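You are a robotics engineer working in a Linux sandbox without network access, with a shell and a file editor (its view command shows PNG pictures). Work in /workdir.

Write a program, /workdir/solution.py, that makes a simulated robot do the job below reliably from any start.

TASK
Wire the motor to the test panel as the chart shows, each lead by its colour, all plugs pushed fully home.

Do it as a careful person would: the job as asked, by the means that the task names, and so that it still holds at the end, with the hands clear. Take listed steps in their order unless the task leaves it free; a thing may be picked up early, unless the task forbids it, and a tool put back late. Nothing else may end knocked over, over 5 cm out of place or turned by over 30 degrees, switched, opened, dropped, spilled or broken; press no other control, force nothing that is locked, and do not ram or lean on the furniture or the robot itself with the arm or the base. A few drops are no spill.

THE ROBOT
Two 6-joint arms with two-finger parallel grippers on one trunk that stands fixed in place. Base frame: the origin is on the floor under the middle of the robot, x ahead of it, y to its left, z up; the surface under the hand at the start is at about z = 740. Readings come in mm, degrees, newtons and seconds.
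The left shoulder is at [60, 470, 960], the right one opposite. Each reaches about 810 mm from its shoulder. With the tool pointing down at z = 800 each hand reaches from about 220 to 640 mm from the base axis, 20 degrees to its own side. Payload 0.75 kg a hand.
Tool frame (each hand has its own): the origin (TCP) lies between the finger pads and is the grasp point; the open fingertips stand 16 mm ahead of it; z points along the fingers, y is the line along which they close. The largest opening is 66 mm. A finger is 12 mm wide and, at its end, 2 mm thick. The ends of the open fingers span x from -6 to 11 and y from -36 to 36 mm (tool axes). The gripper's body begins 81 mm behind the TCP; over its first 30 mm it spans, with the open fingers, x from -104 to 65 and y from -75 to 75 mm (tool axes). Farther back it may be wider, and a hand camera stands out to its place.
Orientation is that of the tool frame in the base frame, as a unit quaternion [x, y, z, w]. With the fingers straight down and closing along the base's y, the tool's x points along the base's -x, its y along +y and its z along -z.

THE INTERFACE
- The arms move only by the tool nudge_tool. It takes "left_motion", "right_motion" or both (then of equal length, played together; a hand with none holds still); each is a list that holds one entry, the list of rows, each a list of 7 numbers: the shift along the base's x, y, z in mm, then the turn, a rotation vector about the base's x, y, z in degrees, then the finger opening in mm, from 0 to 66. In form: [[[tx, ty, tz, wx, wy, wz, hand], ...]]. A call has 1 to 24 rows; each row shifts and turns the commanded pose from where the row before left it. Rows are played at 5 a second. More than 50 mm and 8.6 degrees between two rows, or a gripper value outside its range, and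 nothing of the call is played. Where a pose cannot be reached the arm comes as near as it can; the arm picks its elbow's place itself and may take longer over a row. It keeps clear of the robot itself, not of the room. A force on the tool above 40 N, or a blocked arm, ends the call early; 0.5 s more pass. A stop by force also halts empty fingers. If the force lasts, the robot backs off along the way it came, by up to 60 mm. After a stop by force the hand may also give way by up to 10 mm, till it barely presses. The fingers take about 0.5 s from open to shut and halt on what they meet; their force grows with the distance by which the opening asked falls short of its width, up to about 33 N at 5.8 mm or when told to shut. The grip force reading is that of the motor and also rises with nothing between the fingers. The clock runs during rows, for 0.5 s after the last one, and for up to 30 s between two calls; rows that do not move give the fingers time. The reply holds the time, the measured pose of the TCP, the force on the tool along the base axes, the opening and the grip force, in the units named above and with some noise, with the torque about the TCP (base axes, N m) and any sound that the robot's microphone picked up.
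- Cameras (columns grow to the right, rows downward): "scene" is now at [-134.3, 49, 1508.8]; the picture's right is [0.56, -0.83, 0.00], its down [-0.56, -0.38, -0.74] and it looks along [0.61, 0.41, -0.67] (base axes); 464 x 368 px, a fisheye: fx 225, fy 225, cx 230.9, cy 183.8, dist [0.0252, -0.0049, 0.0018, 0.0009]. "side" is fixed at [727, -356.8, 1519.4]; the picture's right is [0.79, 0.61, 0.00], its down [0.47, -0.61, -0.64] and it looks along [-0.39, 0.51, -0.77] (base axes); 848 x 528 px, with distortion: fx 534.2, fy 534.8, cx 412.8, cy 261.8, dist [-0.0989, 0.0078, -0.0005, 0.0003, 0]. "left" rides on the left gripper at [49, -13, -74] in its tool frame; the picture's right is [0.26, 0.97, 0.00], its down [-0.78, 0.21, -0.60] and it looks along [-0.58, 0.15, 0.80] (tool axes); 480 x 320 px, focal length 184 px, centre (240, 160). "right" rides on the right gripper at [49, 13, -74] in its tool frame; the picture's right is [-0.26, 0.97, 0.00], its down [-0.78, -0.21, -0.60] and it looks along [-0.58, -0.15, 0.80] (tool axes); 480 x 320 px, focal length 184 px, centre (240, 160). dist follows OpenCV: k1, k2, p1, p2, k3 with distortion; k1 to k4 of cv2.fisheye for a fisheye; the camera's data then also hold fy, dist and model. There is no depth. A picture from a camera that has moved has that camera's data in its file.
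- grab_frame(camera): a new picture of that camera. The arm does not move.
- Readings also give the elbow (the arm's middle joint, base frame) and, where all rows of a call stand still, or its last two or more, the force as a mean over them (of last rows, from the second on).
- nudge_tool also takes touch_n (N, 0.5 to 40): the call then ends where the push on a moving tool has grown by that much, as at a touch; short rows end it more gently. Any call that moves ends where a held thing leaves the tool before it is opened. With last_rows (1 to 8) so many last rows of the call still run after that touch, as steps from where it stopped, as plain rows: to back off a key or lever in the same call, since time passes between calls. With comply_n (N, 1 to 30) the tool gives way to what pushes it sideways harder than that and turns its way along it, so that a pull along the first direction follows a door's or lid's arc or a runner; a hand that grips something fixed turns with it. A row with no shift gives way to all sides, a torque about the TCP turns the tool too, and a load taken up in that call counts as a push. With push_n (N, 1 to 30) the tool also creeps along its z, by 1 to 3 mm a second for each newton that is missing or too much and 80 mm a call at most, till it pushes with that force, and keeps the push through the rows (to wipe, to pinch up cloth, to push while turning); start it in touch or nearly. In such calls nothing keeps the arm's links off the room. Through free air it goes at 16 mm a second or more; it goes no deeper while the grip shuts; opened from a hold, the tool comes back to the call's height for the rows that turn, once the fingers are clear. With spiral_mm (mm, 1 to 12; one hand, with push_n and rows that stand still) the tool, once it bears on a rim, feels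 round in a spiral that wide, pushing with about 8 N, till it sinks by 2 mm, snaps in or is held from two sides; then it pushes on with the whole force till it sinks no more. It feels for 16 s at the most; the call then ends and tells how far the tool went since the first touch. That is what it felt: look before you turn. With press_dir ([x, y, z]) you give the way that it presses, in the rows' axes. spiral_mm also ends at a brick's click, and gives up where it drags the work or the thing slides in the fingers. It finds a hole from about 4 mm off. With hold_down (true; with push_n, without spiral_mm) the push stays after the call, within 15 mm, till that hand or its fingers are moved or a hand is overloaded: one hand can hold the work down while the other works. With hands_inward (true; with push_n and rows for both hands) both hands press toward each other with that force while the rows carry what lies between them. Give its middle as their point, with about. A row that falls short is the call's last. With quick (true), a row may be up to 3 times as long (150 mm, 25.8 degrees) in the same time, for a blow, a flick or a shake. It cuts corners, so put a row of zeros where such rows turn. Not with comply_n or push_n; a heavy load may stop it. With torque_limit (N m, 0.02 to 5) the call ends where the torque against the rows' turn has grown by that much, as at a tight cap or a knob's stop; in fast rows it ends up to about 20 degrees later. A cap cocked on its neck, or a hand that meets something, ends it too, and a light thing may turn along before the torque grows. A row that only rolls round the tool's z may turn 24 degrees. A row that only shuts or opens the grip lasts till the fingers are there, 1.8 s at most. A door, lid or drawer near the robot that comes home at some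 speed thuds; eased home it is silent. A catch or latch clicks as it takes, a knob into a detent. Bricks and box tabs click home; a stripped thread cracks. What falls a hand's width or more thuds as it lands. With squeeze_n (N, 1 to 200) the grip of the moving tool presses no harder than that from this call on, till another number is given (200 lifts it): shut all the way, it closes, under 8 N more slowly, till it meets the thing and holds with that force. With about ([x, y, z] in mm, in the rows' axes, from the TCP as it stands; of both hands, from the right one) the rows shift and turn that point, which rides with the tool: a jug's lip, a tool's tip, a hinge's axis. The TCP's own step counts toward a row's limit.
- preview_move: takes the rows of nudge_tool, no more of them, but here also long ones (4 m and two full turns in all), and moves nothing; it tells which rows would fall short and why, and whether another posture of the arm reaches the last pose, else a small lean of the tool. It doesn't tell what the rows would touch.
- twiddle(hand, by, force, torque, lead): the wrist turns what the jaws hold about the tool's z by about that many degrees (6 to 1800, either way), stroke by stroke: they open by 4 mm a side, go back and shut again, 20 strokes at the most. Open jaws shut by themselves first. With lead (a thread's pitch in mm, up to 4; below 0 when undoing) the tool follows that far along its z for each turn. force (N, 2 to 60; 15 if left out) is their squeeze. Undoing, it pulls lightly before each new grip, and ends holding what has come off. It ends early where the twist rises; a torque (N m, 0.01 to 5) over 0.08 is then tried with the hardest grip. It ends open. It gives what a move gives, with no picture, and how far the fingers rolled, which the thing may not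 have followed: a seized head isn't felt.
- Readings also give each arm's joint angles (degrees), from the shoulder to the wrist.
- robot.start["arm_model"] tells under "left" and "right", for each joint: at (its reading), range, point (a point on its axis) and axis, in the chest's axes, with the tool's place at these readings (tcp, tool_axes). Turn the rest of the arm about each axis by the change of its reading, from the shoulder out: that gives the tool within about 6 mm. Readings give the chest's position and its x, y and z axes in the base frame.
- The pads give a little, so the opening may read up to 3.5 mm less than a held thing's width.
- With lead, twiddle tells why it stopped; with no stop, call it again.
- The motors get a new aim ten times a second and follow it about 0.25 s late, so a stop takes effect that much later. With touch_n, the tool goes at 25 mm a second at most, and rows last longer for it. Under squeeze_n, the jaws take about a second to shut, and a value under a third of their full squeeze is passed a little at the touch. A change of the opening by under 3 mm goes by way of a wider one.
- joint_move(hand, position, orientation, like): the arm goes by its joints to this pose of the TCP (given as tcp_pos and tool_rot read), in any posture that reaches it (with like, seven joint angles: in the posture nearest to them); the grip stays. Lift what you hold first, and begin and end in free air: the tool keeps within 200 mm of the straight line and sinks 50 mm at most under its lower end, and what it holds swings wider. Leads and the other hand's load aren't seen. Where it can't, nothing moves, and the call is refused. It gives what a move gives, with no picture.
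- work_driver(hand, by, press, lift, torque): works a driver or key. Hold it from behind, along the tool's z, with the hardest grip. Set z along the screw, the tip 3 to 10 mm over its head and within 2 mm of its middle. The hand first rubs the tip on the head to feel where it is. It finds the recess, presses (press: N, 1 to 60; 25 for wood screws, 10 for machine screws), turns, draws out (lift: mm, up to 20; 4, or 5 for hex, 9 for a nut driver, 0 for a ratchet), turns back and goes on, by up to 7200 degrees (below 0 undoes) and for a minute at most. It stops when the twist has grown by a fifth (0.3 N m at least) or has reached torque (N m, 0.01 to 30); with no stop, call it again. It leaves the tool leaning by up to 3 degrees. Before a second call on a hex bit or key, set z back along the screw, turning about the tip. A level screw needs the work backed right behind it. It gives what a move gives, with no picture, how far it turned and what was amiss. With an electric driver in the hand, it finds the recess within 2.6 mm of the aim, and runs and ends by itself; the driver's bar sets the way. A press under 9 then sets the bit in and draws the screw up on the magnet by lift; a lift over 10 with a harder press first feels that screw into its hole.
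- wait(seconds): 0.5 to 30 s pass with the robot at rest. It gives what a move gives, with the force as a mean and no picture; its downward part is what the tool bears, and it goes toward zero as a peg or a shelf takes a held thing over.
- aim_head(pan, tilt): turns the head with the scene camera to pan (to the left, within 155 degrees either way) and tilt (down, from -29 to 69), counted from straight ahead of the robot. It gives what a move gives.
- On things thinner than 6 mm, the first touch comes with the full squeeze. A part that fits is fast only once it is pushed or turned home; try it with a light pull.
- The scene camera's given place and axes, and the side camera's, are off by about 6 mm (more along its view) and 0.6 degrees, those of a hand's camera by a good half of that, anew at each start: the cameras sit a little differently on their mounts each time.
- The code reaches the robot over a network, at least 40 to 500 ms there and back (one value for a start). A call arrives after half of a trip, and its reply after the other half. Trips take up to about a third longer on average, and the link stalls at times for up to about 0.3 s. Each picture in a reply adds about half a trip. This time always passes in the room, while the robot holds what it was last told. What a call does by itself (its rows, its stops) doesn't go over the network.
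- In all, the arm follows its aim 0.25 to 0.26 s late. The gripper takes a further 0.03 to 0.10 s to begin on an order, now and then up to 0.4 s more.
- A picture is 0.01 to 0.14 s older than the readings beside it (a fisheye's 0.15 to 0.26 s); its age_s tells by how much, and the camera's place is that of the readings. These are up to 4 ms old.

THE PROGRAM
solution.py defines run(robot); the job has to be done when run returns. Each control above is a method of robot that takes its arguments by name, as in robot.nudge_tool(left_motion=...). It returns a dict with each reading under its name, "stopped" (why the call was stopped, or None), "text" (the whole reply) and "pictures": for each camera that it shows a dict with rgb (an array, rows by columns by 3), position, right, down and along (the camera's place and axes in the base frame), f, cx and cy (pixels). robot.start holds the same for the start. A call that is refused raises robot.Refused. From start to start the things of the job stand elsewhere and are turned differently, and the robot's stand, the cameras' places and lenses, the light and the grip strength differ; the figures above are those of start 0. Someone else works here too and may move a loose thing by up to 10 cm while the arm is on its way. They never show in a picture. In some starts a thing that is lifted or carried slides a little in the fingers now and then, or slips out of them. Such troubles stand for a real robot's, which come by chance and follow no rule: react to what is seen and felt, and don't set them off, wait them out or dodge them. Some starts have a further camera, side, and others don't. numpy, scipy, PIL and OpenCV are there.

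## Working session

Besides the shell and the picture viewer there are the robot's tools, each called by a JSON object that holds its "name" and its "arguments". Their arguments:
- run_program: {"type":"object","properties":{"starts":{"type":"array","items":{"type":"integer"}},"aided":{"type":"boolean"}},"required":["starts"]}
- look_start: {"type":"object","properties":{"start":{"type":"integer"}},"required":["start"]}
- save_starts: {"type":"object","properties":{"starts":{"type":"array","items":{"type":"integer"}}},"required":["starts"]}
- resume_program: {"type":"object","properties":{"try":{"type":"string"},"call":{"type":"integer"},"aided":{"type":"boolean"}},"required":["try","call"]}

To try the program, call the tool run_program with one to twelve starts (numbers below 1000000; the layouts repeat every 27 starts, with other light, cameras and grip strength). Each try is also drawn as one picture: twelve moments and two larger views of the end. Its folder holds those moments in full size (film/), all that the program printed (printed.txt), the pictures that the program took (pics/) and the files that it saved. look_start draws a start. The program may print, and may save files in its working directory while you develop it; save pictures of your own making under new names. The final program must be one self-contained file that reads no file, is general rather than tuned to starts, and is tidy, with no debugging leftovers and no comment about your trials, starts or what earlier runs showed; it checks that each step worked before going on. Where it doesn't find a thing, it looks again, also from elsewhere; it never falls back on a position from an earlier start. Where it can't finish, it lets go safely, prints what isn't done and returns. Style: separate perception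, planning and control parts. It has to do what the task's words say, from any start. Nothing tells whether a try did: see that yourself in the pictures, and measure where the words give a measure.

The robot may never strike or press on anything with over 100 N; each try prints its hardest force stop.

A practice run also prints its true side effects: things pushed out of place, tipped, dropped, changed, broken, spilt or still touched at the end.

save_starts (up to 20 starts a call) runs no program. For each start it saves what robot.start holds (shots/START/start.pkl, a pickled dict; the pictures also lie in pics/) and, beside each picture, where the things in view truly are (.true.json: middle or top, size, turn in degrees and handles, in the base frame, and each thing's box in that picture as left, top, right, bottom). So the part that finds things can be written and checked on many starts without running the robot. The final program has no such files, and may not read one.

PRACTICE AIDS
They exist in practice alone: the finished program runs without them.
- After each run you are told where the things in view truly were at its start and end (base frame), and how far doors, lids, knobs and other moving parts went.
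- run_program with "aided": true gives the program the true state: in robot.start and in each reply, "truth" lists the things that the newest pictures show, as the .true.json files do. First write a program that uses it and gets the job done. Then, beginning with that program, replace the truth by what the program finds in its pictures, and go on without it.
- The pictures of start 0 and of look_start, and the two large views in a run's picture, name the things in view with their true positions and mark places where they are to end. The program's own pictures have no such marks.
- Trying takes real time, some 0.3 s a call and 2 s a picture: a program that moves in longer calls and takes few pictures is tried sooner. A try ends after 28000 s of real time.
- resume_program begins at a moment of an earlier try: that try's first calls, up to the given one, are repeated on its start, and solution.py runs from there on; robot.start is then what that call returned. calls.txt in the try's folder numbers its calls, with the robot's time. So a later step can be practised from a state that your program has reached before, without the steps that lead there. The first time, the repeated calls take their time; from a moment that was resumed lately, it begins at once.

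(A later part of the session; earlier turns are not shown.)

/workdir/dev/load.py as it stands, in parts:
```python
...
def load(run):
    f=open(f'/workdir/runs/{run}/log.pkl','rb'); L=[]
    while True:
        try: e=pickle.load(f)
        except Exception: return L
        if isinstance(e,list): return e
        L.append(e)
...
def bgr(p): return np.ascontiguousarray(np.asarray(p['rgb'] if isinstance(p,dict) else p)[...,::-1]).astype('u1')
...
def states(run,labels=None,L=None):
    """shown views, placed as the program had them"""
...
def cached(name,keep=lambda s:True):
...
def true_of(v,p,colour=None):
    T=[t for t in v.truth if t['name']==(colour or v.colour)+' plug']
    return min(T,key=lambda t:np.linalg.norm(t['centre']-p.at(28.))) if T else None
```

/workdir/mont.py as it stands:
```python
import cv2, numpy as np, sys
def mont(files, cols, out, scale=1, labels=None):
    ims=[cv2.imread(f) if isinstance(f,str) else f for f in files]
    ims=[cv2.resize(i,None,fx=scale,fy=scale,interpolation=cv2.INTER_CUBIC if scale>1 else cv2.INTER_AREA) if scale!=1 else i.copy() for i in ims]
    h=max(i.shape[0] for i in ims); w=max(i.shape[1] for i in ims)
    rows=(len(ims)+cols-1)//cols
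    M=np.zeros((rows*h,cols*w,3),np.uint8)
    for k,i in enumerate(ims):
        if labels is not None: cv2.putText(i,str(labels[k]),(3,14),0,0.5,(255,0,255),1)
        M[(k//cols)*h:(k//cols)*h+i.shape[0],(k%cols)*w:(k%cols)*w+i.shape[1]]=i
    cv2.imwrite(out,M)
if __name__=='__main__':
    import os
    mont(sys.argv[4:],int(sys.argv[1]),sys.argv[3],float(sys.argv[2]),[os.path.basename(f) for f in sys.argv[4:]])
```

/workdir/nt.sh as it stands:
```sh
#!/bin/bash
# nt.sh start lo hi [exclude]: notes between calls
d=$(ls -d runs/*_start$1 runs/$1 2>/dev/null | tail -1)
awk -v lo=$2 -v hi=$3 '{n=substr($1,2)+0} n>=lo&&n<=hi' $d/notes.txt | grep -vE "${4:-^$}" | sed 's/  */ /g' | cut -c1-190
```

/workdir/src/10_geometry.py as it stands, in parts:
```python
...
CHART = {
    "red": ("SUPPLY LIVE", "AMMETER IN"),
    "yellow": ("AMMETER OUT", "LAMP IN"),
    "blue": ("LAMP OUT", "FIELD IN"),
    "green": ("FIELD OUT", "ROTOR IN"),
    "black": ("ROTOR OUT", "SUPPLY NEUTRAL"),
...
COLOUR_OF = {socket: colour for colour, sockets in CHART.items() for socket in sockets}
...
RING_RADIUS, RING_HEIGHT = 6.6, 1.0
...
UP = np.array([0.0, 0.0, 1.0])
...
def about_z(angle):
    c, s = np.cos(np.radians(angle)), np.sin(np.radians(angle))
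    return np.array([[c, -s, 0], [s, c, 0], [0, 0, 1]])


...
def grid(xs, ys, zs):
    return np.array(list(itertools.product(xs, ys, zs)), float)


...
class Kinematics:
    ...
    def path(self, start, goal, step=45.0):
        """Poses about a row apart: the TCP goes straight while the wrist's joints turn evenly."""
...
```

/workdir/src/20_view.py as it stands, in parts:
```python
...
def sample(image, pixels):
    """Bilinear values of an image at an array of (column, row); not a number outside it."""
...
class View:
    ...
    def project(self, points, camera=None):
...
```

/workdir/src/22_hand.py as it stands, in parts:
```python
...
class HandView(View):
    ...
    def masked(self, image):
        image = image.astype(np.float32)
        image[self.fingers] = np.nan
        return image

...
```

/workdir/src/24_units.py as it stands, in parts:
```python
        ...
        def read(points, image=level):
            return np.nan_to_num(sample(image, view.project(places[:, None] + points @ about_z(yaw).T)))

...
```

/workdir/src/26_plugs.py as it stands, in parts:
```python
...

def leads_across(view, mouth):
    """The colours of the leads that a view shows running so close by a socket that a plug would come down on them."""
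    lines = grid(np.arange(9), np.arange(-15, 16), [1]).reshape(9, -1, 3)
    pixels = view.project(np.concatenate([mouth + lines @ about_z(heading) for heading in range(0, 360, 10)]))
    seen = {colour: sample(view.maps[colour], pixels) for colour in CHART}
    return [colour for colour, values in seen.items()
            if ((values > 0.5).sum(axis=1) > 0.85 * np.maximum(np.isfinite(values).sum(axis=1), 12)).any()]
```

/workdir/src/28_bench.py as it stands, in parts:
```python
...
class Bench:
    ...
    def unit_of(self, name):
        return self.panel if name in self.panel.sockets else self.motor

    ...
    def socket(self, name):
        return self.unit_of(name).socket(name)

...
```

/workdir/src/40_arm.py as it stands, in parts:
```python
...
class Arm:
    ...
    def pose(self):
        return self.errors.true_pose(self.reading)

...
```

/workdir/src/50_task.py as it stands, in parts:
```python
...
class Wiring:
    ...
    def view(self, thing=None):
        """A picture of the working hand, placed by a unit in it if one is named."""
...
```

```bash
cd /workdir && cat > dev/t61.py <<'E'
# cache of line-up views, with what followed
exec(open('/workdir/dev/load.py').read())
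import os,re
f=open('/workdir/tmp/lineup.pkl','wb'); g=open('/workdir/tmp/stand2.pkl','wb')
for d in sorted(sum([glob.glob(f'/workdir/runs/{a}_start*') for a in sys.argv[1:]],[])):
    run=os.path.basename(d); L=load(run); k=0
    for v in states(run,['hold','stand'],L):
        b=v.bench; p=v.plugs[0]
        e=dict(v.extra,pic=L[v.n][2]['pictures'][v.hand],truth=v.truth,run=run)
        if v.label.startswith('stand'):
            pickle.dump(dict(e,colour=COLOUR_OF[v.label[6:]]),g); continue
        if not b.free_sockets: continue
        s=min(b.free_sockets,key=lambda n:np.linalg.norm(b.socket(n)-p.tip))
        if np.linalg.norm(b.socket(s)+UP*11-p.tip)>8: continue
        pickle.dump(dict(e,colour=COLOUR_OF[s],label=s),f); k+=1
    print(run,k,end='; ',flush=True)
E
time python3 dev/t61.py 014 015 016 017 018 019 020 021 022; ls -la tmp/*.pkl
```

```text
014_start0 15; 014_start1 9; 014_start2 16; 014_start3 26; 014_start4 20; 014_start5 31; 014_start6 26; 014_start7 14; 015_start10 10; 015_start11 11; 015_start12 11; 015_start13 12; 015_start14 10; 015_start15 13; 015_start16 11; 015_start17 11; 015_start8 10; 015_start9 10; 016_start1017 12; 016_start1018 11; 016_start1019 11; 016_start1020 13; 016_start1021 11; 016_start1022 10; 016_start1023 11; 016_start1024 12; 016_start1025 11; 016_start1026 12; 017_start5401 11; 017_start5402 14; 017_start5403 11; 017_start5404 12; 017_start5405 12; 017_start5406 16; 017_start5407 12; 017_start5408 11; 017_start5409 10; 017_start5410 11; 018_start2711 14; 018_start2712 10; 018_start2713 13; 018_start2714 11; 018_start2715 6; 018_start2716 13; 019_start2702 11; 019_start2703 11; 019_start2704 10; 019_start2705 14; 019_start2706 10; 019_start2707 12; 020_start2703 9; 020_start2704 8; 020_start2705 10; 020_start2706 10; 021_start2702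 11; 021_start2705 13; 021_start2708 12; 021_start2724 23; 021_start2725 14; 021_start2727 14; 021_start2729 14; 021_start2732 13; 022_start2724 11; 022_start8109 15; 022_start8110 11; 022_start8111 13; 022_start8112 11; 022_start8113 11; 022_start8114 14; 022_start8115 12; 022_start8116 11; 022_start8117 10; -rw-r--r-- 1 agent agent    113715 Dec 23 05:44 tmp/arr.pkl
-rw-r--r-- 1 agent agent   2371363 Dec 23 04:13 tmp/ba.pkl
-rw-r--r-- 1 agent agent  21876254 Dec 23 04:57 tmp/det0.pkl
-rw-r--r-- 1 agent agent  24647580 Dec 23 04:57 tmp/det2.pkl
-rw-r--r-- 1 agent agent    124149 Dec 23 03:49 tmp/fits.pkl
-rw-r--r-- 1 agent agent     87641 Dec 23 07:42 tmp/fits016.pkl
-rw-r--r-- 1 agent agent     75700 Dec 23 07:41 tmp/fits017.pkl
-rw-r--r-- 1 agent agent 107874176 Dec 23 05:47 tmp/h14.pkl
-rw-r--r-- 1 agent agent 145533202 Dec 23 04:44 tmp/holds.pkl
-rw-r--r-- 1 agent agent   3446104 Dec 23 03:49 tmp/lin.pkl
-rw-r--r-- 1 agent agent 420485533 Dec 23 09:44 tmp/lineup.pkl
-rw-r--r-- 1 agent agent 162739647 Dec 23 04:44 tmp/looks.pkl
-rw-r--r-- 1 agent agent 538285608 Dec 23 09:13 tmp/mounts.pkl
-rw-r--r-- 1 agent agent   6317328 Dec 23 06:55 tmp/ring1.pkl
-rw-r--r-- 1 agent agent   5478239 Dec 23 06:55 tmp/ring2.pkl
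-rw-r--r-- 1 agent agent    107194 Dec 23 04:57 tmp/rows.pkl
-rw-r--r-- 1 agent agent 727250797 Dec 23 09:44 tmp/stand2.pkl
real	2m27.986s
user	2m9.666s
sys	0m4.234s
```

```bash
cd /workdir && cat > dev/t62.py <<'E'
# rectified patches about the socket at line-up
exec(open('/workdir/dev/load.py').read())
out=[]
g=np.arange(-25,25.1,.5)
for v in cached('lineup'):
    b=v.bench; m=b.socket(v.label); ax=b.unit_of(v.label).pose.axes
    px=v.project((m+grid(g,g,[1])@ax.T).reshape(len(g),len(g),3))
    out.append(dict(run=v.run,n=v.n,s=v.label,c=v.colour,rgb=sample(v.masked(v.rgb),px),cols={c:sample(v.colours[c],px).astype('f2') for c in CHART},old=leads_across(v,m)))
pickle.dump(out,open('/workdir/tmp/patch.pkl','wb')); print(len(out))
E
time python3 dev/t62.py; cat > dev/t63.py <<'E'
import pickle,cv2,numpy as np
O=[o for o in pickle.load(open('/workdir/tmp/patch.pkl','rb')) if o['c']=='black']
O.sort(key=lambda o:o['s']); print(len(O))
ims=[]
for o in O:
    im=np.ascontiguousarray(np.nan_to_num(o['rgb'],nan=128)[...,::-1]).astype('u1'); cv2.putText(im,'%s %s'%(o['run'][1:3]+o['run'][-2:],'X'*len(o['old'])),(2,10),0,.35,(255,0,255)); ims.append(im)
ims+=[0*ims[0]]*(-len(ims)%16)
cv2.imwrite('/workdir/tmp/a.png',np.vstack([np.hstack(ims[i:i+16]) for i in range(0,len(ims),16)]))
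E
python3 dev/t63.py
```

```text
905
173
real	2m11.995s
user	1m56.281s
sys	0m1.825s
```

View /workdir/tmp/a.png

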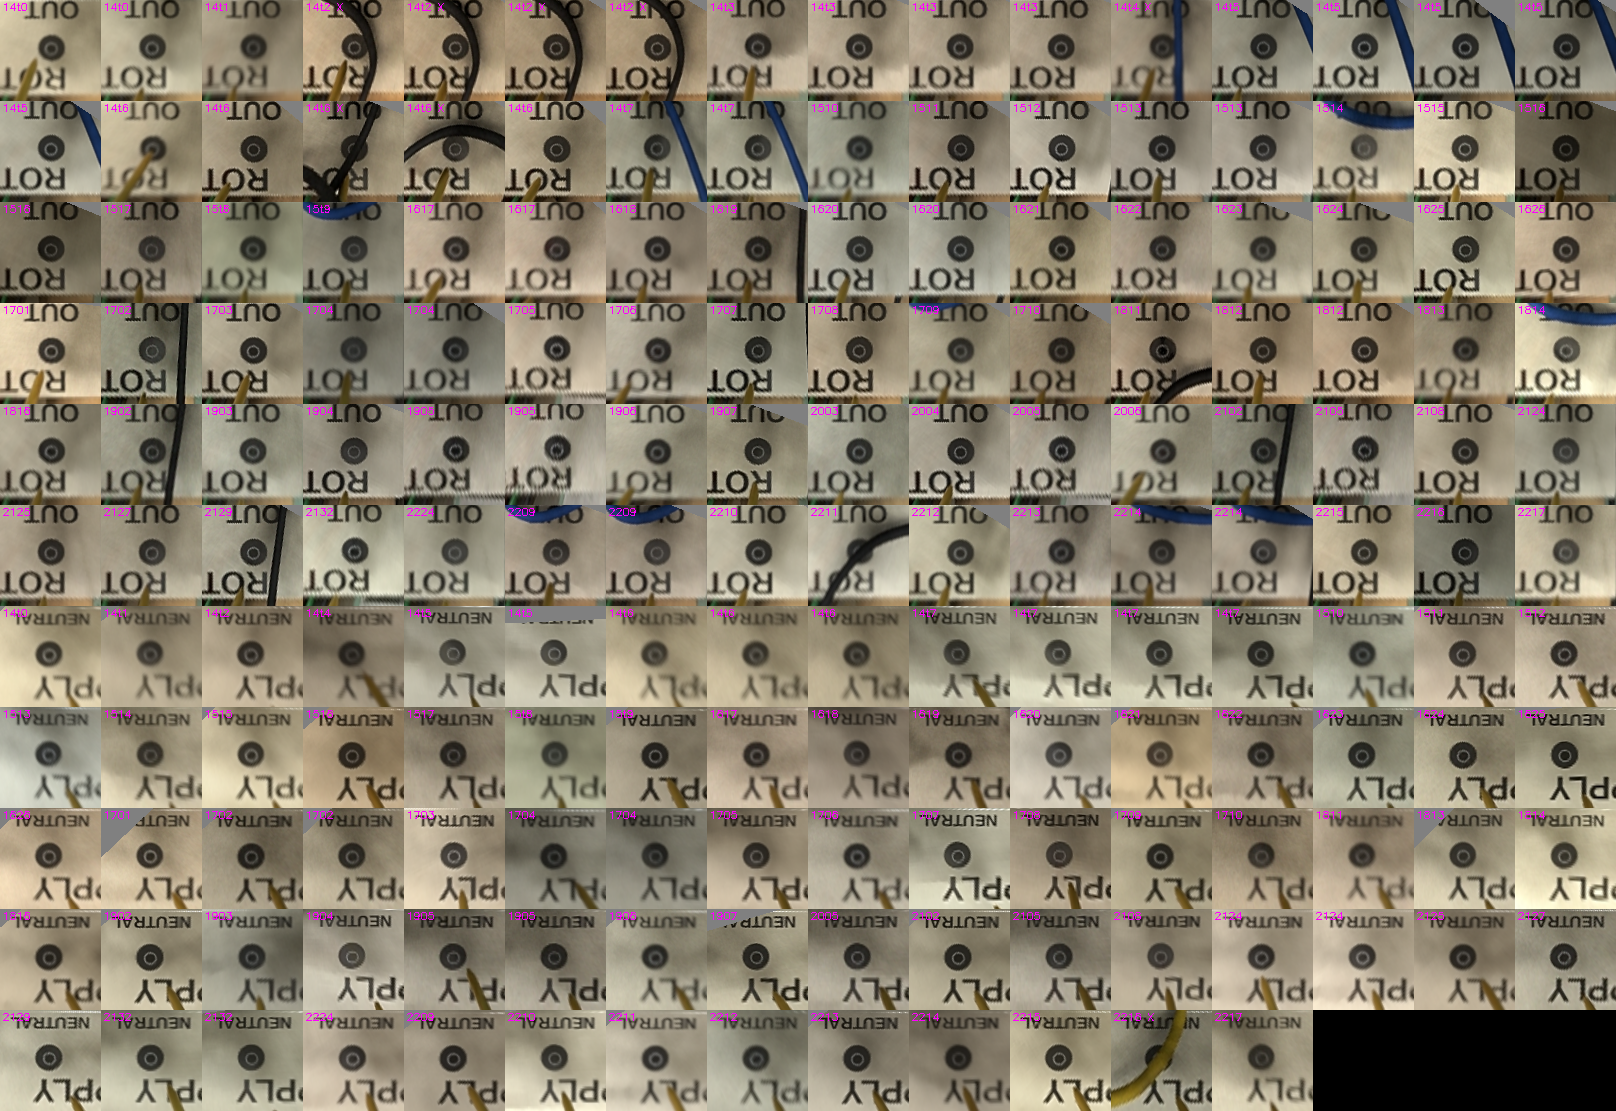

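```bash
cd /workdir && cat > dev/t64.py <<'E'
exec(open('/workdir/dev/load.py').read())
O=pickle.load(open('/workdir/tmp/patch.pkl','rb'))
along=np.arange(-16.,17)
arcs=np.array([np.column_stack([out+bend*along**2,along,0*along])@about_z(h) for out in range(9) for bend in (-.025,0,.025) for h in range(0,360,10)])
px=(arcs[...,[1,0]]+25)*2; off=np.linalg.norm(arcs,axis=-1)>7.5
for o in O:
    seen={c:sample(o['cols'][c].astype('f4'),px)>.5 for c in CHART if c!='black'}
    grey=sample(o['rgb'].max(axis=2),px); fin=np.isfinite(grey)&off
    seen['black']=(grey<.55*np.nanmedian(grey[off]))&~np.any(list(seen.values()),axis=0)
    o['sc']={c:((s&off).sum(1)/np.maximum(fin.sum(1),10)).max() for c,s in seen.items()}
for c in CHART: print(c,np.histogram([o['sc'][c] for o in O],[0,.3,.5,.6,.7,.75,.8,.85,.9,.95,1.01])[0])
O.sort(key=lambda o:-max(o['sc'].values())); ims=[]
for o in O[:112]:
    c=max(o['sc'],key=o['sc'].get)
    im=np.ascontiguousarray(np.nan_to_num(o['rgb'],nan=128)[...,::-1]).astype('u1'); cv2.putText(im,'%s %s'%(o['run'][1:3]+o['run'][-2:],'X'*len(o['old'])),(2,10),0,.35,(255,0,255));cv2.putText(im,'%s %.2f'%(c[:3],o['sc'][c]),(2,96),0,.4,(255,255,0)); ims.append(im)
cv2.imwrite('/workdir/tmp/a.png',np.vstack([np.hstack(ims[i:i+16]) for i in range(0,len(ims),16)]))
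E
python3 dev/t64.py
```

```text
red [897   1   0   0   0   0   0   0   2   5]
yellow [852  30   9   0   0   1   2   0   0  11]
blue [896   2   0   0   1   0   1   0   0   5]
green [888   5   0   1   0   0   0   0   0  11]
black [193 524 161   9   0   3   1   0   1  13]
```

View /workdir/tmp/a.png

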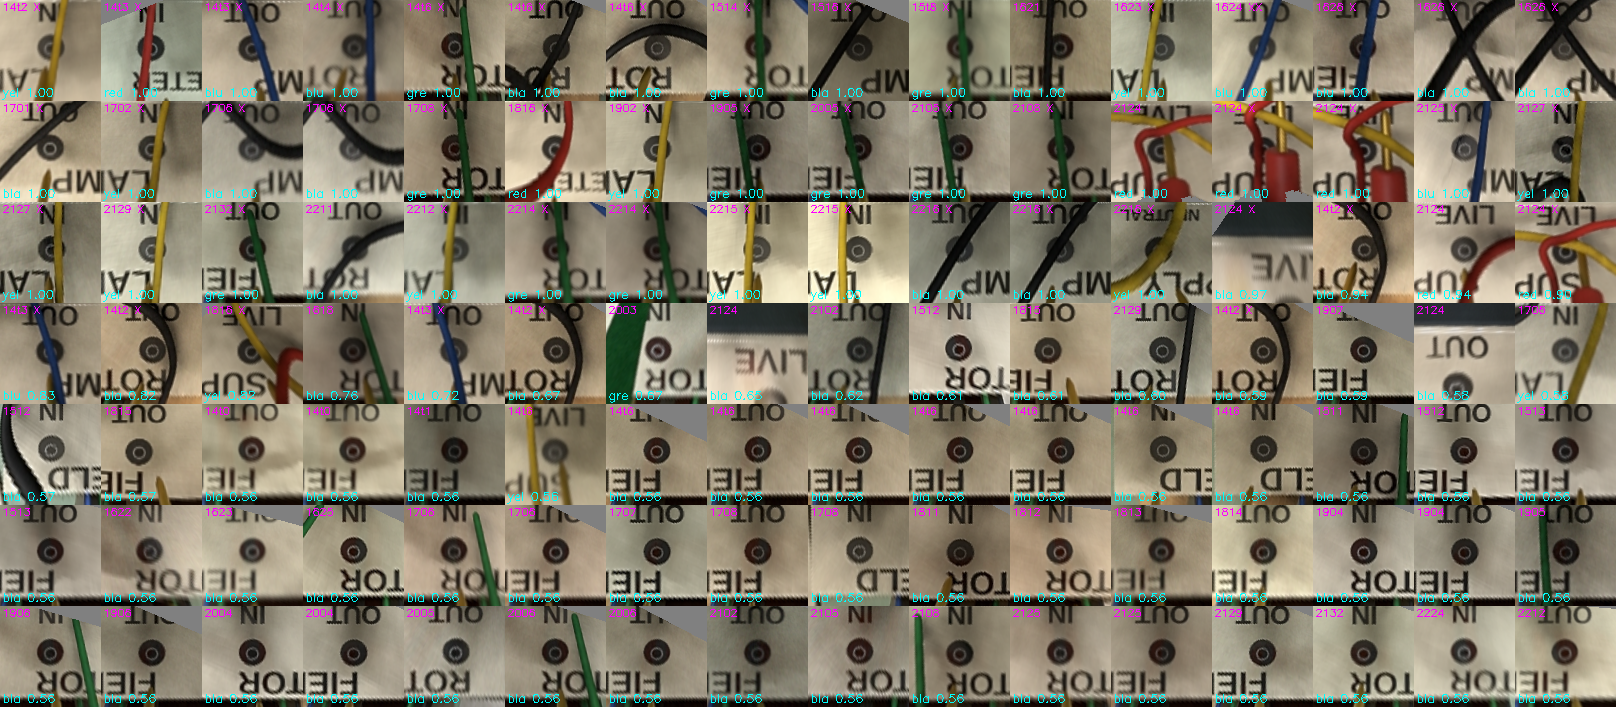

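```bash
cd /workdir && cat dev/ed.py && python3 - <<'E'
s=open('src/26_plugs.py').read()
i=s.index('def leads_across')
s=s[:i]+'''def leads_across(view, mouth):
    """The colours of the leads that a view shows running so close by a socket that a plug would come down on them."""
    along = np.arange(-16.0, 17)
    arcs = np.array([np.column_stack([out + bend * along ** 2, along, np.ones_like(along)]) @ about_z(heading)
                     for out, bend, heading in grid(range(9), (-0.025, 0, 0.025), range(0, 360, 10))])
    pixels = view.project(mouth + arcs)
    light = sample(view.masked(view.rgb.max(axis=2)), pixels)
    deck = np.isfinite(light) & (np.linalg.norm(arcs, axis=2) > RING_RADIUS + 1)
    if not deck.any():
        return []
    shown = {colour: deck & (sample(view.colours[colour], pixels) > 0.5) for colour in CHART if colour != "black"}
    shown["black"] = deck & (light < 0.55 * np.median(light[deck])) & ~np.any(list(shown.values()), axis=0)
    bare = (deck & ~np.any(list(shown.values()), axis=0)).sum(axis=1)
    return [colour for colour, marks in shown.items() if (marks.sum(axis=1) > np.maximum(4 * bare, 10)).any()]
'''
open('src/26_plugs.py','w').write(s)
E
grep -n "RING_RADIUS\b.*=\|^def grid" -A3 src/10_geometry.py; cat > dev/t65.py <<'E'
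exec(open('/workdir/dev/load.py').read())
ims=[]
for name in ('lineup','stand2'):
  for v in cached(name):
    s=v.label.replace('stand ',''); m=v.bench.socket(s); c=leads_across(v,m)
    if c:
        u=v.project(m[None])[0].astype(int); im=cv2.copyMakeBorder(bgr(v.rgb),60,60,60,60,0)[u[1]+30:u[1]+90,u[0]+25:u[0]+95]
        if im.shape!=(60,70,3): continue
        T=v.truth and true_of(v,v.plugs[0])
        im=cv2.resize(im,None,fx=1.6,fy=1.6,interpolation=cv2.INTER_CUBIC); cv2.putText(im,'%s %s'%(v.run[1:3]+v.run[-2:],','.join(x[:3] for x in c)),(2,12),0,.42,(255,0,255))
        if T and name=='stand2': cv2.putText(im,'%d'%T['centre'][2],(2,92),0,.42,(255,255,0))
        ims.append(im)
  print(len(ims))
ims+=[0*ims[0]]*(-len(ims)%14)
cv2.imwrite('/workdir/tmp/a.png',np.vstack([np.hstack(ims[i:i+14]) for i in range(0,len(ims),14)]))
E
time python3 dev/t65.py
```

```text
def sub(f,a,b,n=1):
    f='/workdir/'+f; s=open(f).read(); assert s.count(a)>=1,(f,a); open(f,'w').write(s.replace(a,b) if n==0 else s.replace(a,b,n))
def cut(f,a,b,new):
    f='/workdir/'+f; s=open(f).read(); i=s.index(a); j=s.index(b,i) if b else len(s); open(f,'w').write(s[:i]+new+s[j:])
G,V,ED,H,U,P,B,PL,A,T=['src/'+n+'.py' for n in '10_geometry 20_view 21_edges 22_hand 24_units 26_plugs 28_bench 30_planning 40_arm 50_task'.split()]
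32:RING_RADIUS, RING_HEIGHT = 6.6, 1.0
33-PIN_LENGTH, PIN_RADIUS = 18.0, 2.0
34-BODY_END, BODY_RADIUS = 48.0, 6.0     # places on a plug are counted back from the pin's tip
35-BODY_MIDDLE, PLUG_LENGTH = 33.0, 56.0
--
95:def grid(xs, ys, zs):
96-    return np.array(list(itertools.product(xs, ys, zs)), float)
97-
98-
52
269
real	6m2.356s
user	5m54.481s
sys	0m2.928s
```

View /workdir/tmp/a.png

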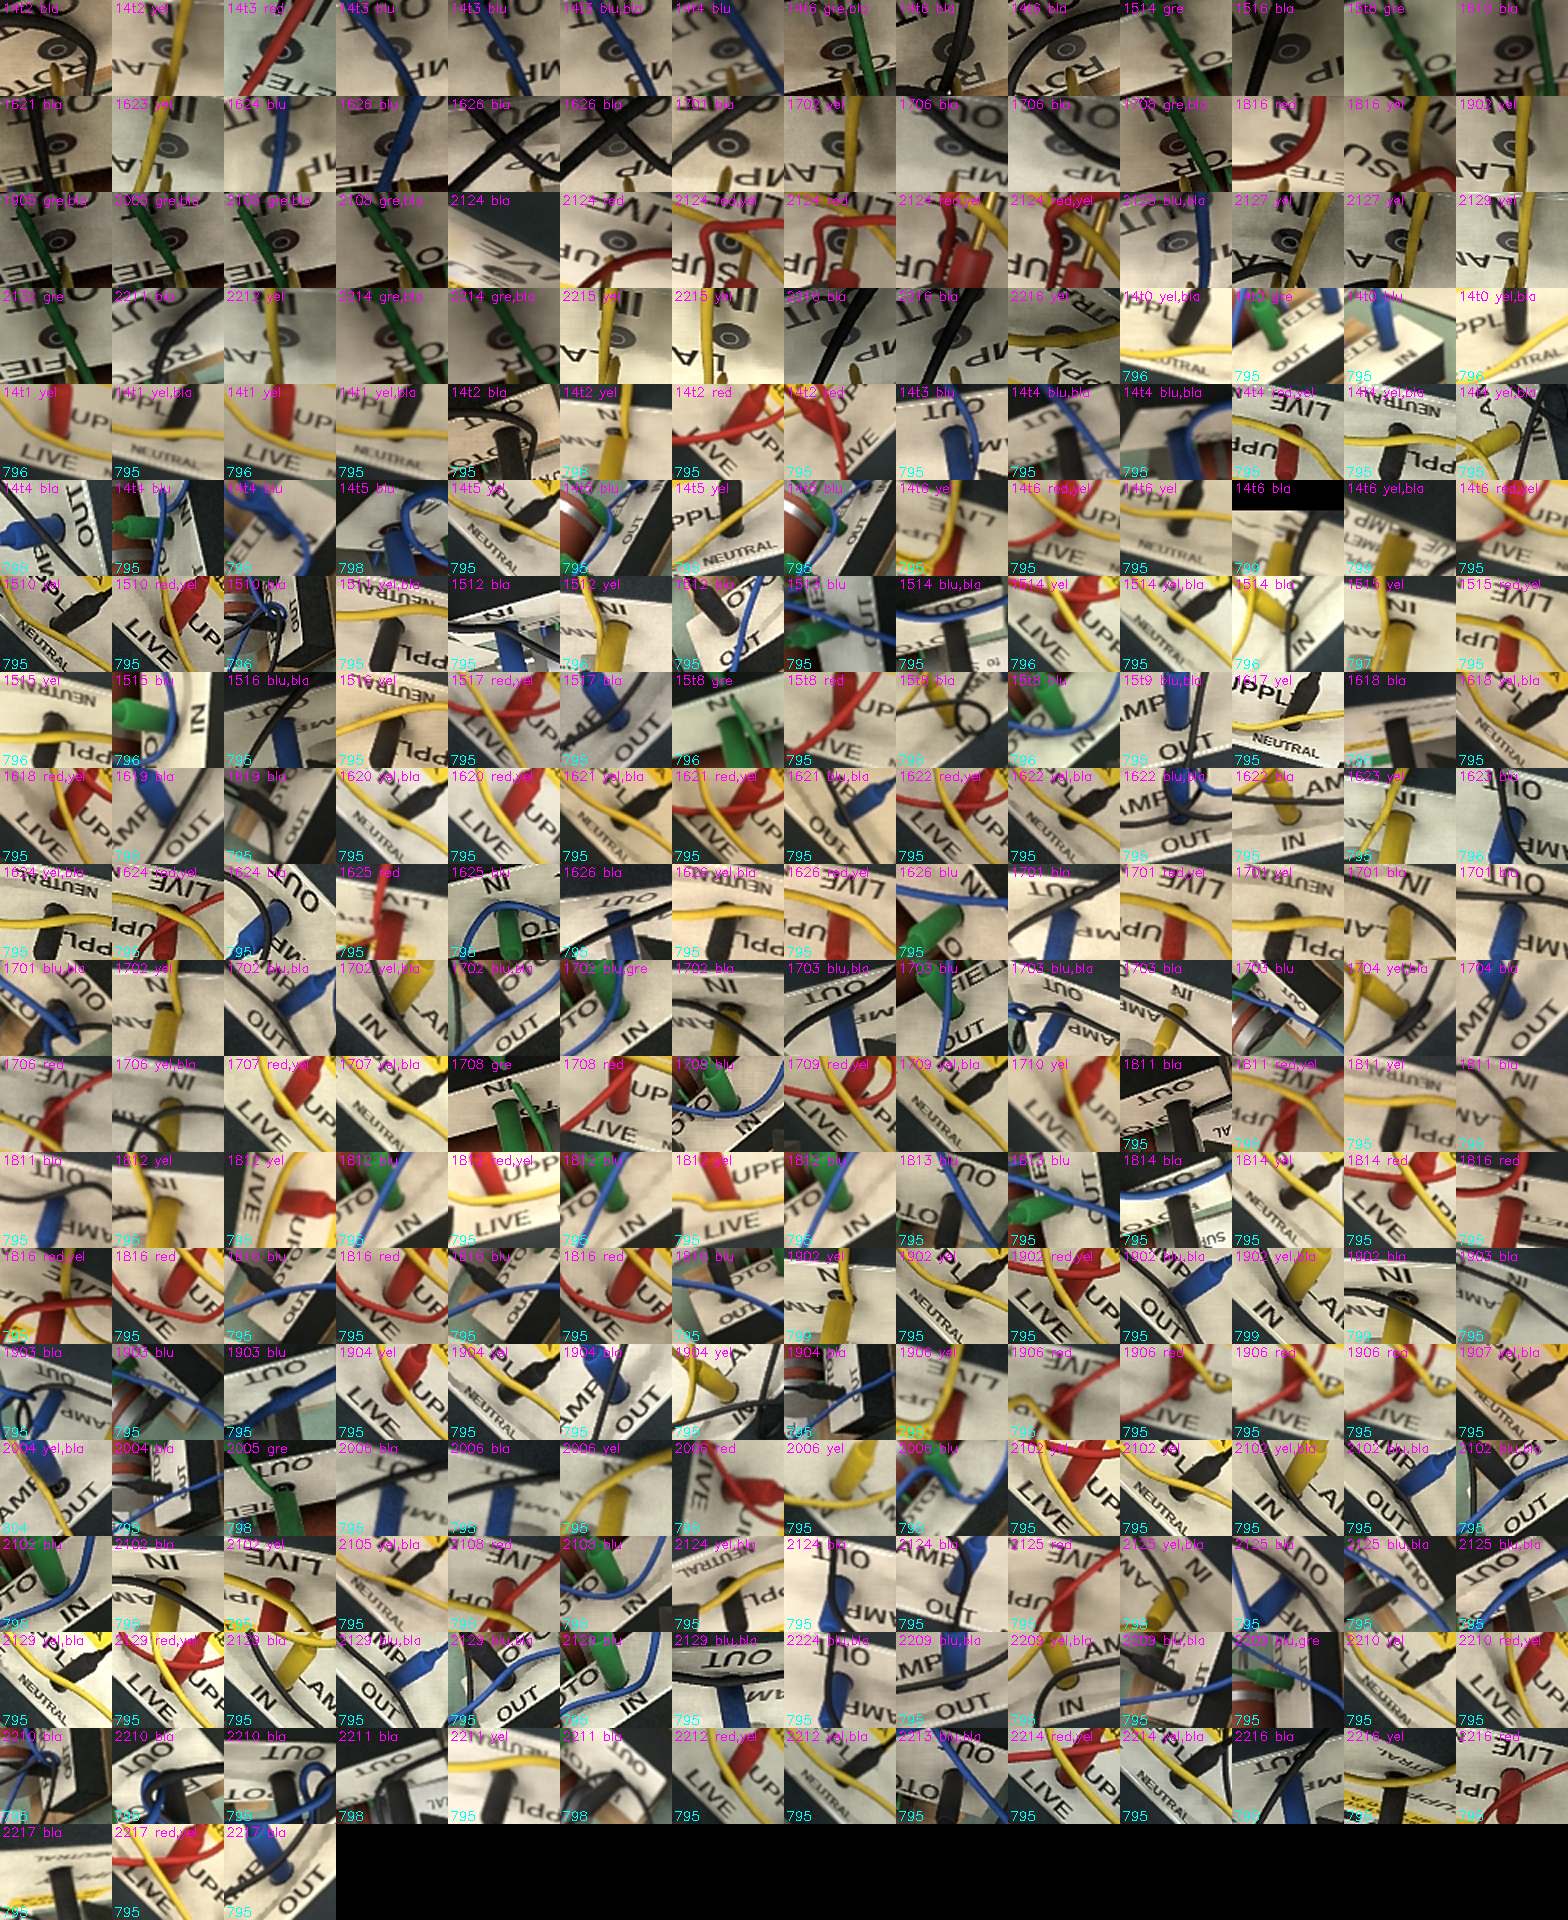

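```bash
cd /workdir && cat > dev/t66.py <<'E'
import re,glob,sys,numpy as np
R=[]
num=lambda s:[float(x) for x in s.split()]
for d in sorted(sum([glob.glob(f'/workdir/runs/{a}_start*') for a in sys.argv[1:]],[])):
    L=open(d+'/notes.txt').readlines(); mv=None; sn=None
    for i,l in enumerate(L):
        m=re.search(r'move \[(.*?)\] at \[(.*?)\] F \[(.*?)\]',l)
        if m:
            mv=[num(m[k]) for k in (1,2,3)]
            if 'snap' in L[i-1]: sn=mv
        if 'PUSHED' in l:
            s=[x for x in L[i:i+3] if 'standing' in x]
            m=s and re.search(r'standing ([A-Z ]+) rise (\S+) tilt (\S+) sc (\S+) true \[(.*?)\]',s[0])
            if m:
                z=num(m[5])[2]; R.append((z,-mv[1][2],mv[0][3],float(m[2]),'left' in l))
                if z>795.5: print(d[14:],l.split()[0],m[1],z,'depth',-mv[1][2],'F',mv[0][3],'rise',m[2],l.split()[-2:])
R=np.array(R); ok=R[R[:,0]<796]
print(len(R)); 
for k,n in ((1,'depth'),(2,'force'),(3,'rise')): print(n,np.percentile(ok[:,k],[0,3,10,25,50,75,90,97,100]).round(1))
print(np.corrcoef(ok[:,1:4].T).round(2))
E
python3 dev/t66.py 018 019 020 021 022
```

```text
019_start2702 [369 LAMP IN 799.0 depth 18.4 F 17.0 rise 3.5 ['IN', 'True']
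020_start2705 [130 FIELD OUT 798.0 depth 16.2 F 16.4 rise 2.6 ['OUT', 'True']
021_start2708 [365 SUPPLY NEUTRAL 796.0 depth 18.8 F 16.8 rise -0.2 ['True', 'False']
022_start8111 [236 ROTOR OUT 798.0 depth 18.8 F 14.0 rise -0.8 ['True', 'False']
325
depth [16.8 17.8 18.1 18.3 18.7 19.  19.3 19.7 23.5]
force [11.  11.  11.  11.  11.2 12.7 14.6 17.  22. ]
rise [-2.  -1.9 -1.9 -1.2 -0.5  0.   0.6  1.6  7.3]
[[ 1.   -0.06 -0.  ]
 [-0.06  1.    0.02]
 [-0.    0.02  1.  ]]
```

```bash
cd /workdir && grep -hE -B14 "given" runs/02[0-2]_start*/notes.txt | grep -E "regripped|given" | sed 's/  */ /g' | cut -c1-120; ./nt.sh 022_start8110 440 600 "move|arrive|fit" | grep -A40 PRESS | head -60
```

```text
[547 1060s] given -0.7257836798607968
[471 720s] regripped 10.8 [27.6 0.5 32.5] true [560. 455. 795.] 0
[482 735s] given 3.04644980034368
[427 649s] regripped 10.6 [29.7 0.6 33.5] true [460. 225. 795.] 1
[438 661s] given 7.1748510259177465
[473 782s] regripped 10.7 [31.3 0. 33.1] true [460. 455. 795.] 0
[484 796s] given 1.389636902305142
[486 743s] regripped 10.6 [30.4 -0.5 33.8] true [560. -50. 795.] 0
[497 759s] given 0.4616996357764265
[507 780s] regripped 10.6 [27.6 1.8 33.4] true [560. 125. 795.] 1
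[520 798s] given 0.24835149003524748
```

```bash
cd /workdir && ./nt.sh 022_start8111 462 484 "arrive|fit"; for d in 8110 8112; do echo; grep -A45 -m1 PRESS runs/022_start$d/notes.txt | grep -vE "arrive|fit" | sed 's/  */ /g' | cut -c1-150; done
```

```text
[462 702s] standing FIELD IN rise -2.0 tilt 3 sc 0.60 true [ 595. -199. 795.] 0
[462 702s] standing FIELD OUT rise -2.0 tilt 3 sc 0.62 true [ 586. -156. 795.] 0
[462 702s] PRESS AMMETER OUT
[465 710s] standing AMMETER OUT rise 0.7 tilt 0 sc 0.71 true [560. 455. 795.] 1
[467 715s] move [ 0. 0. 16. 0.] at [ 1. -1.5 -18.7] F [6.3 3.4 2.6] true [560. 455. 795.] 1 
[468 717s] move [-0.5 0.8 16. 0. ] at [ 0.3 -2.1 -18.7] F [-6. -5.6 -4.7] true [560. 455. 795.] 1 
[469 718s] REGRIP 11.0 [ -0.1 0.5 -18.8] true [560. 455. 795.] 1
[471 720s] regripped 10.8 [27.6 0.5 32.5] true [560. 455. 795.] 0
[472 722s] move [ 0. 0. 18.5 3. ] at [ -0.4 -0.4 -16.4] F [ 4.7 2.6 14.1] true [560. 455. 795.] 1 
[473 724s] move [ 0.2 0.1 18.9 8. ] at [ -0.6 -0.2 -16.4] F [ 2. 2.7 18.8] true [560. 455. 795.] 1 
[474 725s] move [ 0.4 0.2 18.9 13. ] at [ -0.2 -0.1 -16.7] F [ 0.6 1.9 20.5] true [560. 455. 795.] 1 
[475 726s] move [ 0.5 0.3 19.2 18. ] at [ -0.1 0. -17. ] F [-4.3 -2.5 23.1] true [560. 455. 795.] 0 
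[476 728s] move [-1. 0.3 19.5 18. ] at [ 0.3 0.2 -17.7] F [ 2.2 2.8 22.2] true [560. 455. 795.] 0 
[477 729s] move [ 1.9 0.2 20.2 18. ] at [ 0.3 0.3 -17.7] F [-12.1 -4.5 20.6] true [560. 455. 795.] 0 
[478 730s] move [ 0.3 -1.4 20.2 18. ] at [ 0.9 0.3 -18.2] F [ 2.3 4.1 24. ] true [560. 455. 795.] 1 
[479 731s] move [-0.1 1.5 20.7 18. ] at [ 0.6 -0.2 -19. ] F [-1.1 -1.7 23.3] true [560. 455. 795.] 0 
[482 735s] given 3.04644980034368
[483 735s] standing AMMETER OUT rise 1.0 tilt 2 sc 0.70 true [560. 455. 795.] 0

[409 640s] PRESS ROTOR OUT
[413 649s] standing ROTOR OUT rise -1.9 tilt 7 sc 0.49 true [ 528. -211. 795.] 0
[415 656s] move [ 0. 0. 16. 0.] at [ 2.7 -2.8 -15.9] F [7.3 6.7 5.7] true [ 528. -211. 795.] 1 
[416 657s] move [-1.4 1.4 16. 0. ] at [ 0.9 -1.3 -16.5] F [ 3.3 -0.2 0.3] true [ 528. -211. 795.] 1 
[417 658s] REGRIP 15.1 [ -0.3 -0.1 -16.1] true [ 528. -212. 795.] 1
[417 658s] regripped 15.1 [29.8 -0.1 33.8] true [ 528. -212. 795.] 1
[422 669s] standing ROTOR OUT rise -2.0 tilt 4 sc 0.63 true [ 528. -212. 795.] 1
[424 675s] move [ 0. 0. 16. 0.] at [ 2.9 1.8 -16.7] F [16.2 -0.6 8. ] true [ 529. -211. 795.] 4 
[425 676s] move [-1.5 -0.9 16. 0. ] at [ 1.5 1.8 -16.9] F [19.7 -1.6 9.8] true [ 529. -211. 795.] 3 
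[426 678s] REGRIP 15.4 [ -0.5 0.4 -16.9] true [ 529. -211. 795.] 3
[426 678s] regripped 15.4 [29.3 0.4 33.3] true [ 529. -211. 795.] 3

[399 593s] PRESS SUPPLY LIVE
[403 605s] standing SUPPLY LIVE rise 0.4 tilt 0 sc 0.63 true [460. 225. 795.] 0
[405 610s] move [ 0. 0. 16. 0.] at [ 5.3 1.7 -17.8] F [22.6 -5.9 13.9] true [461. 225. 795.] 4 
[406 611s] move [-2.7 -0.8 16. 0. ] at [ 3.8 1.3 -17.4] F [28.7 -8. 17.1] true [462. 224. 795.] 5 
[407 613s] REGRIP 14.0 [ 2.2 0.8 -16.6] true [462. 224. 795.] 6
[407 613s] regripped 14.0 [27.8 0.8 35.5] true [462. 224. 795.] 6
[412 620s] standing SUPPLY LIVE rise 1.1 tilt 2 sc 0.65 true [460. 225. 795.] 1
[414 626s] move [ 0. 0. 16. 0.] at [ 5.4 2.5 -15.1] F [ 5.2 -6.1 5.1] true [461. 225. 795.] 1 
[415 626s] move [-2.7 -1.2 16. 0. ] at [ 3.1 2.3 -15.6] F [4.4 4.3 1.6] true [461. 225. 795.] 2 
[416 628s] REGRIP 14.3 [ 1.9 1.5 -16.1] true [461. 225. 795.] 2
[416 628s] regripped 14.3 [28.4 1.5 35.5] true [461. 225. 795.] 2
[421 638s] standing SUPPLY LIVE rise 1.3 tilt 1 sc 0.71 true [460. 225. 795.] 1
[423 643s] move [ 0. 0. 16. 0.] at [ 3.6 -1.5 -18.2] F [7.7 4.1 4.8] true [461. 225. 795.] 2 
[424 644s] move [-1.8 0.7 16. 0. ] at [ 0.6 -2.4 -16.5] F [7.8 2.4 1.7] true [461. 225. 795.] 2 
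[425 646s] REGRIP 11.4 [ -0.9 -0.5 -16.3] true [461. 225. 795.] 2
[427 649s] regripped 10.6 [29.7 0.6 33.5] true [460. 225. 795.] 1
[428 651s] move [ 0. 0. 18.5 3. ] at [ -0.3 -0.1 -16. ] F [ 7. 6. 14.8] true [460. 225. 795.] 1 
[429 652s] move [ 0.1 0.1 18.5 8. ] at [ -0.4 -0.1 -16.1] F [ 1.4 0.5 16.5] true [460. 225. 795.] 1 
[430 653s] move [ 0.3 0.1 18.6 13. ] at [ 0.1 0.1 -16.6] F [-2.9 -0.5 20.3] true [460. 225. 795.] 0 
[431 654s] move [ 0.3 0.1 19.1 18. ] at [ 0.7 -0.3 -17.2] F [ 1.7 2.7 25.5] true [460. 225. 795.] 0 
[432 655s] move [-1.5 0.2 19.7 18. ] at [ 1.7 -0.1 -20.3] F [ 3.9 3. 23.9] true [460. 225. 795.] 0 
[433 656s] move [ 0.8 0.2 22.8 18. ] at [ 1.3 -0.4 -20.7] F [-0.4 -2. 24.2] true [460. 225. 795.] 0 
[434 657s] move [-1.2 -1.1 23.2 18. ] at [ 1.2 -0.2 -20.8] F [ 6.2 5. 25.7] true [460. 225. 795.] 0 
[435 658s] move [-1.7 2. 23.3 18. ] at [ 0.7 -0.1 -23.2] F [ 3.3 -1.4 23.1] true [460. 225. 795.] 0 
[438 661s] given 7.1748510259177465
[439 661s] standing SUPPLY LIVE rise 0.3 tilt 2 sc 0.62 true [460. 225. 795.] 1
```

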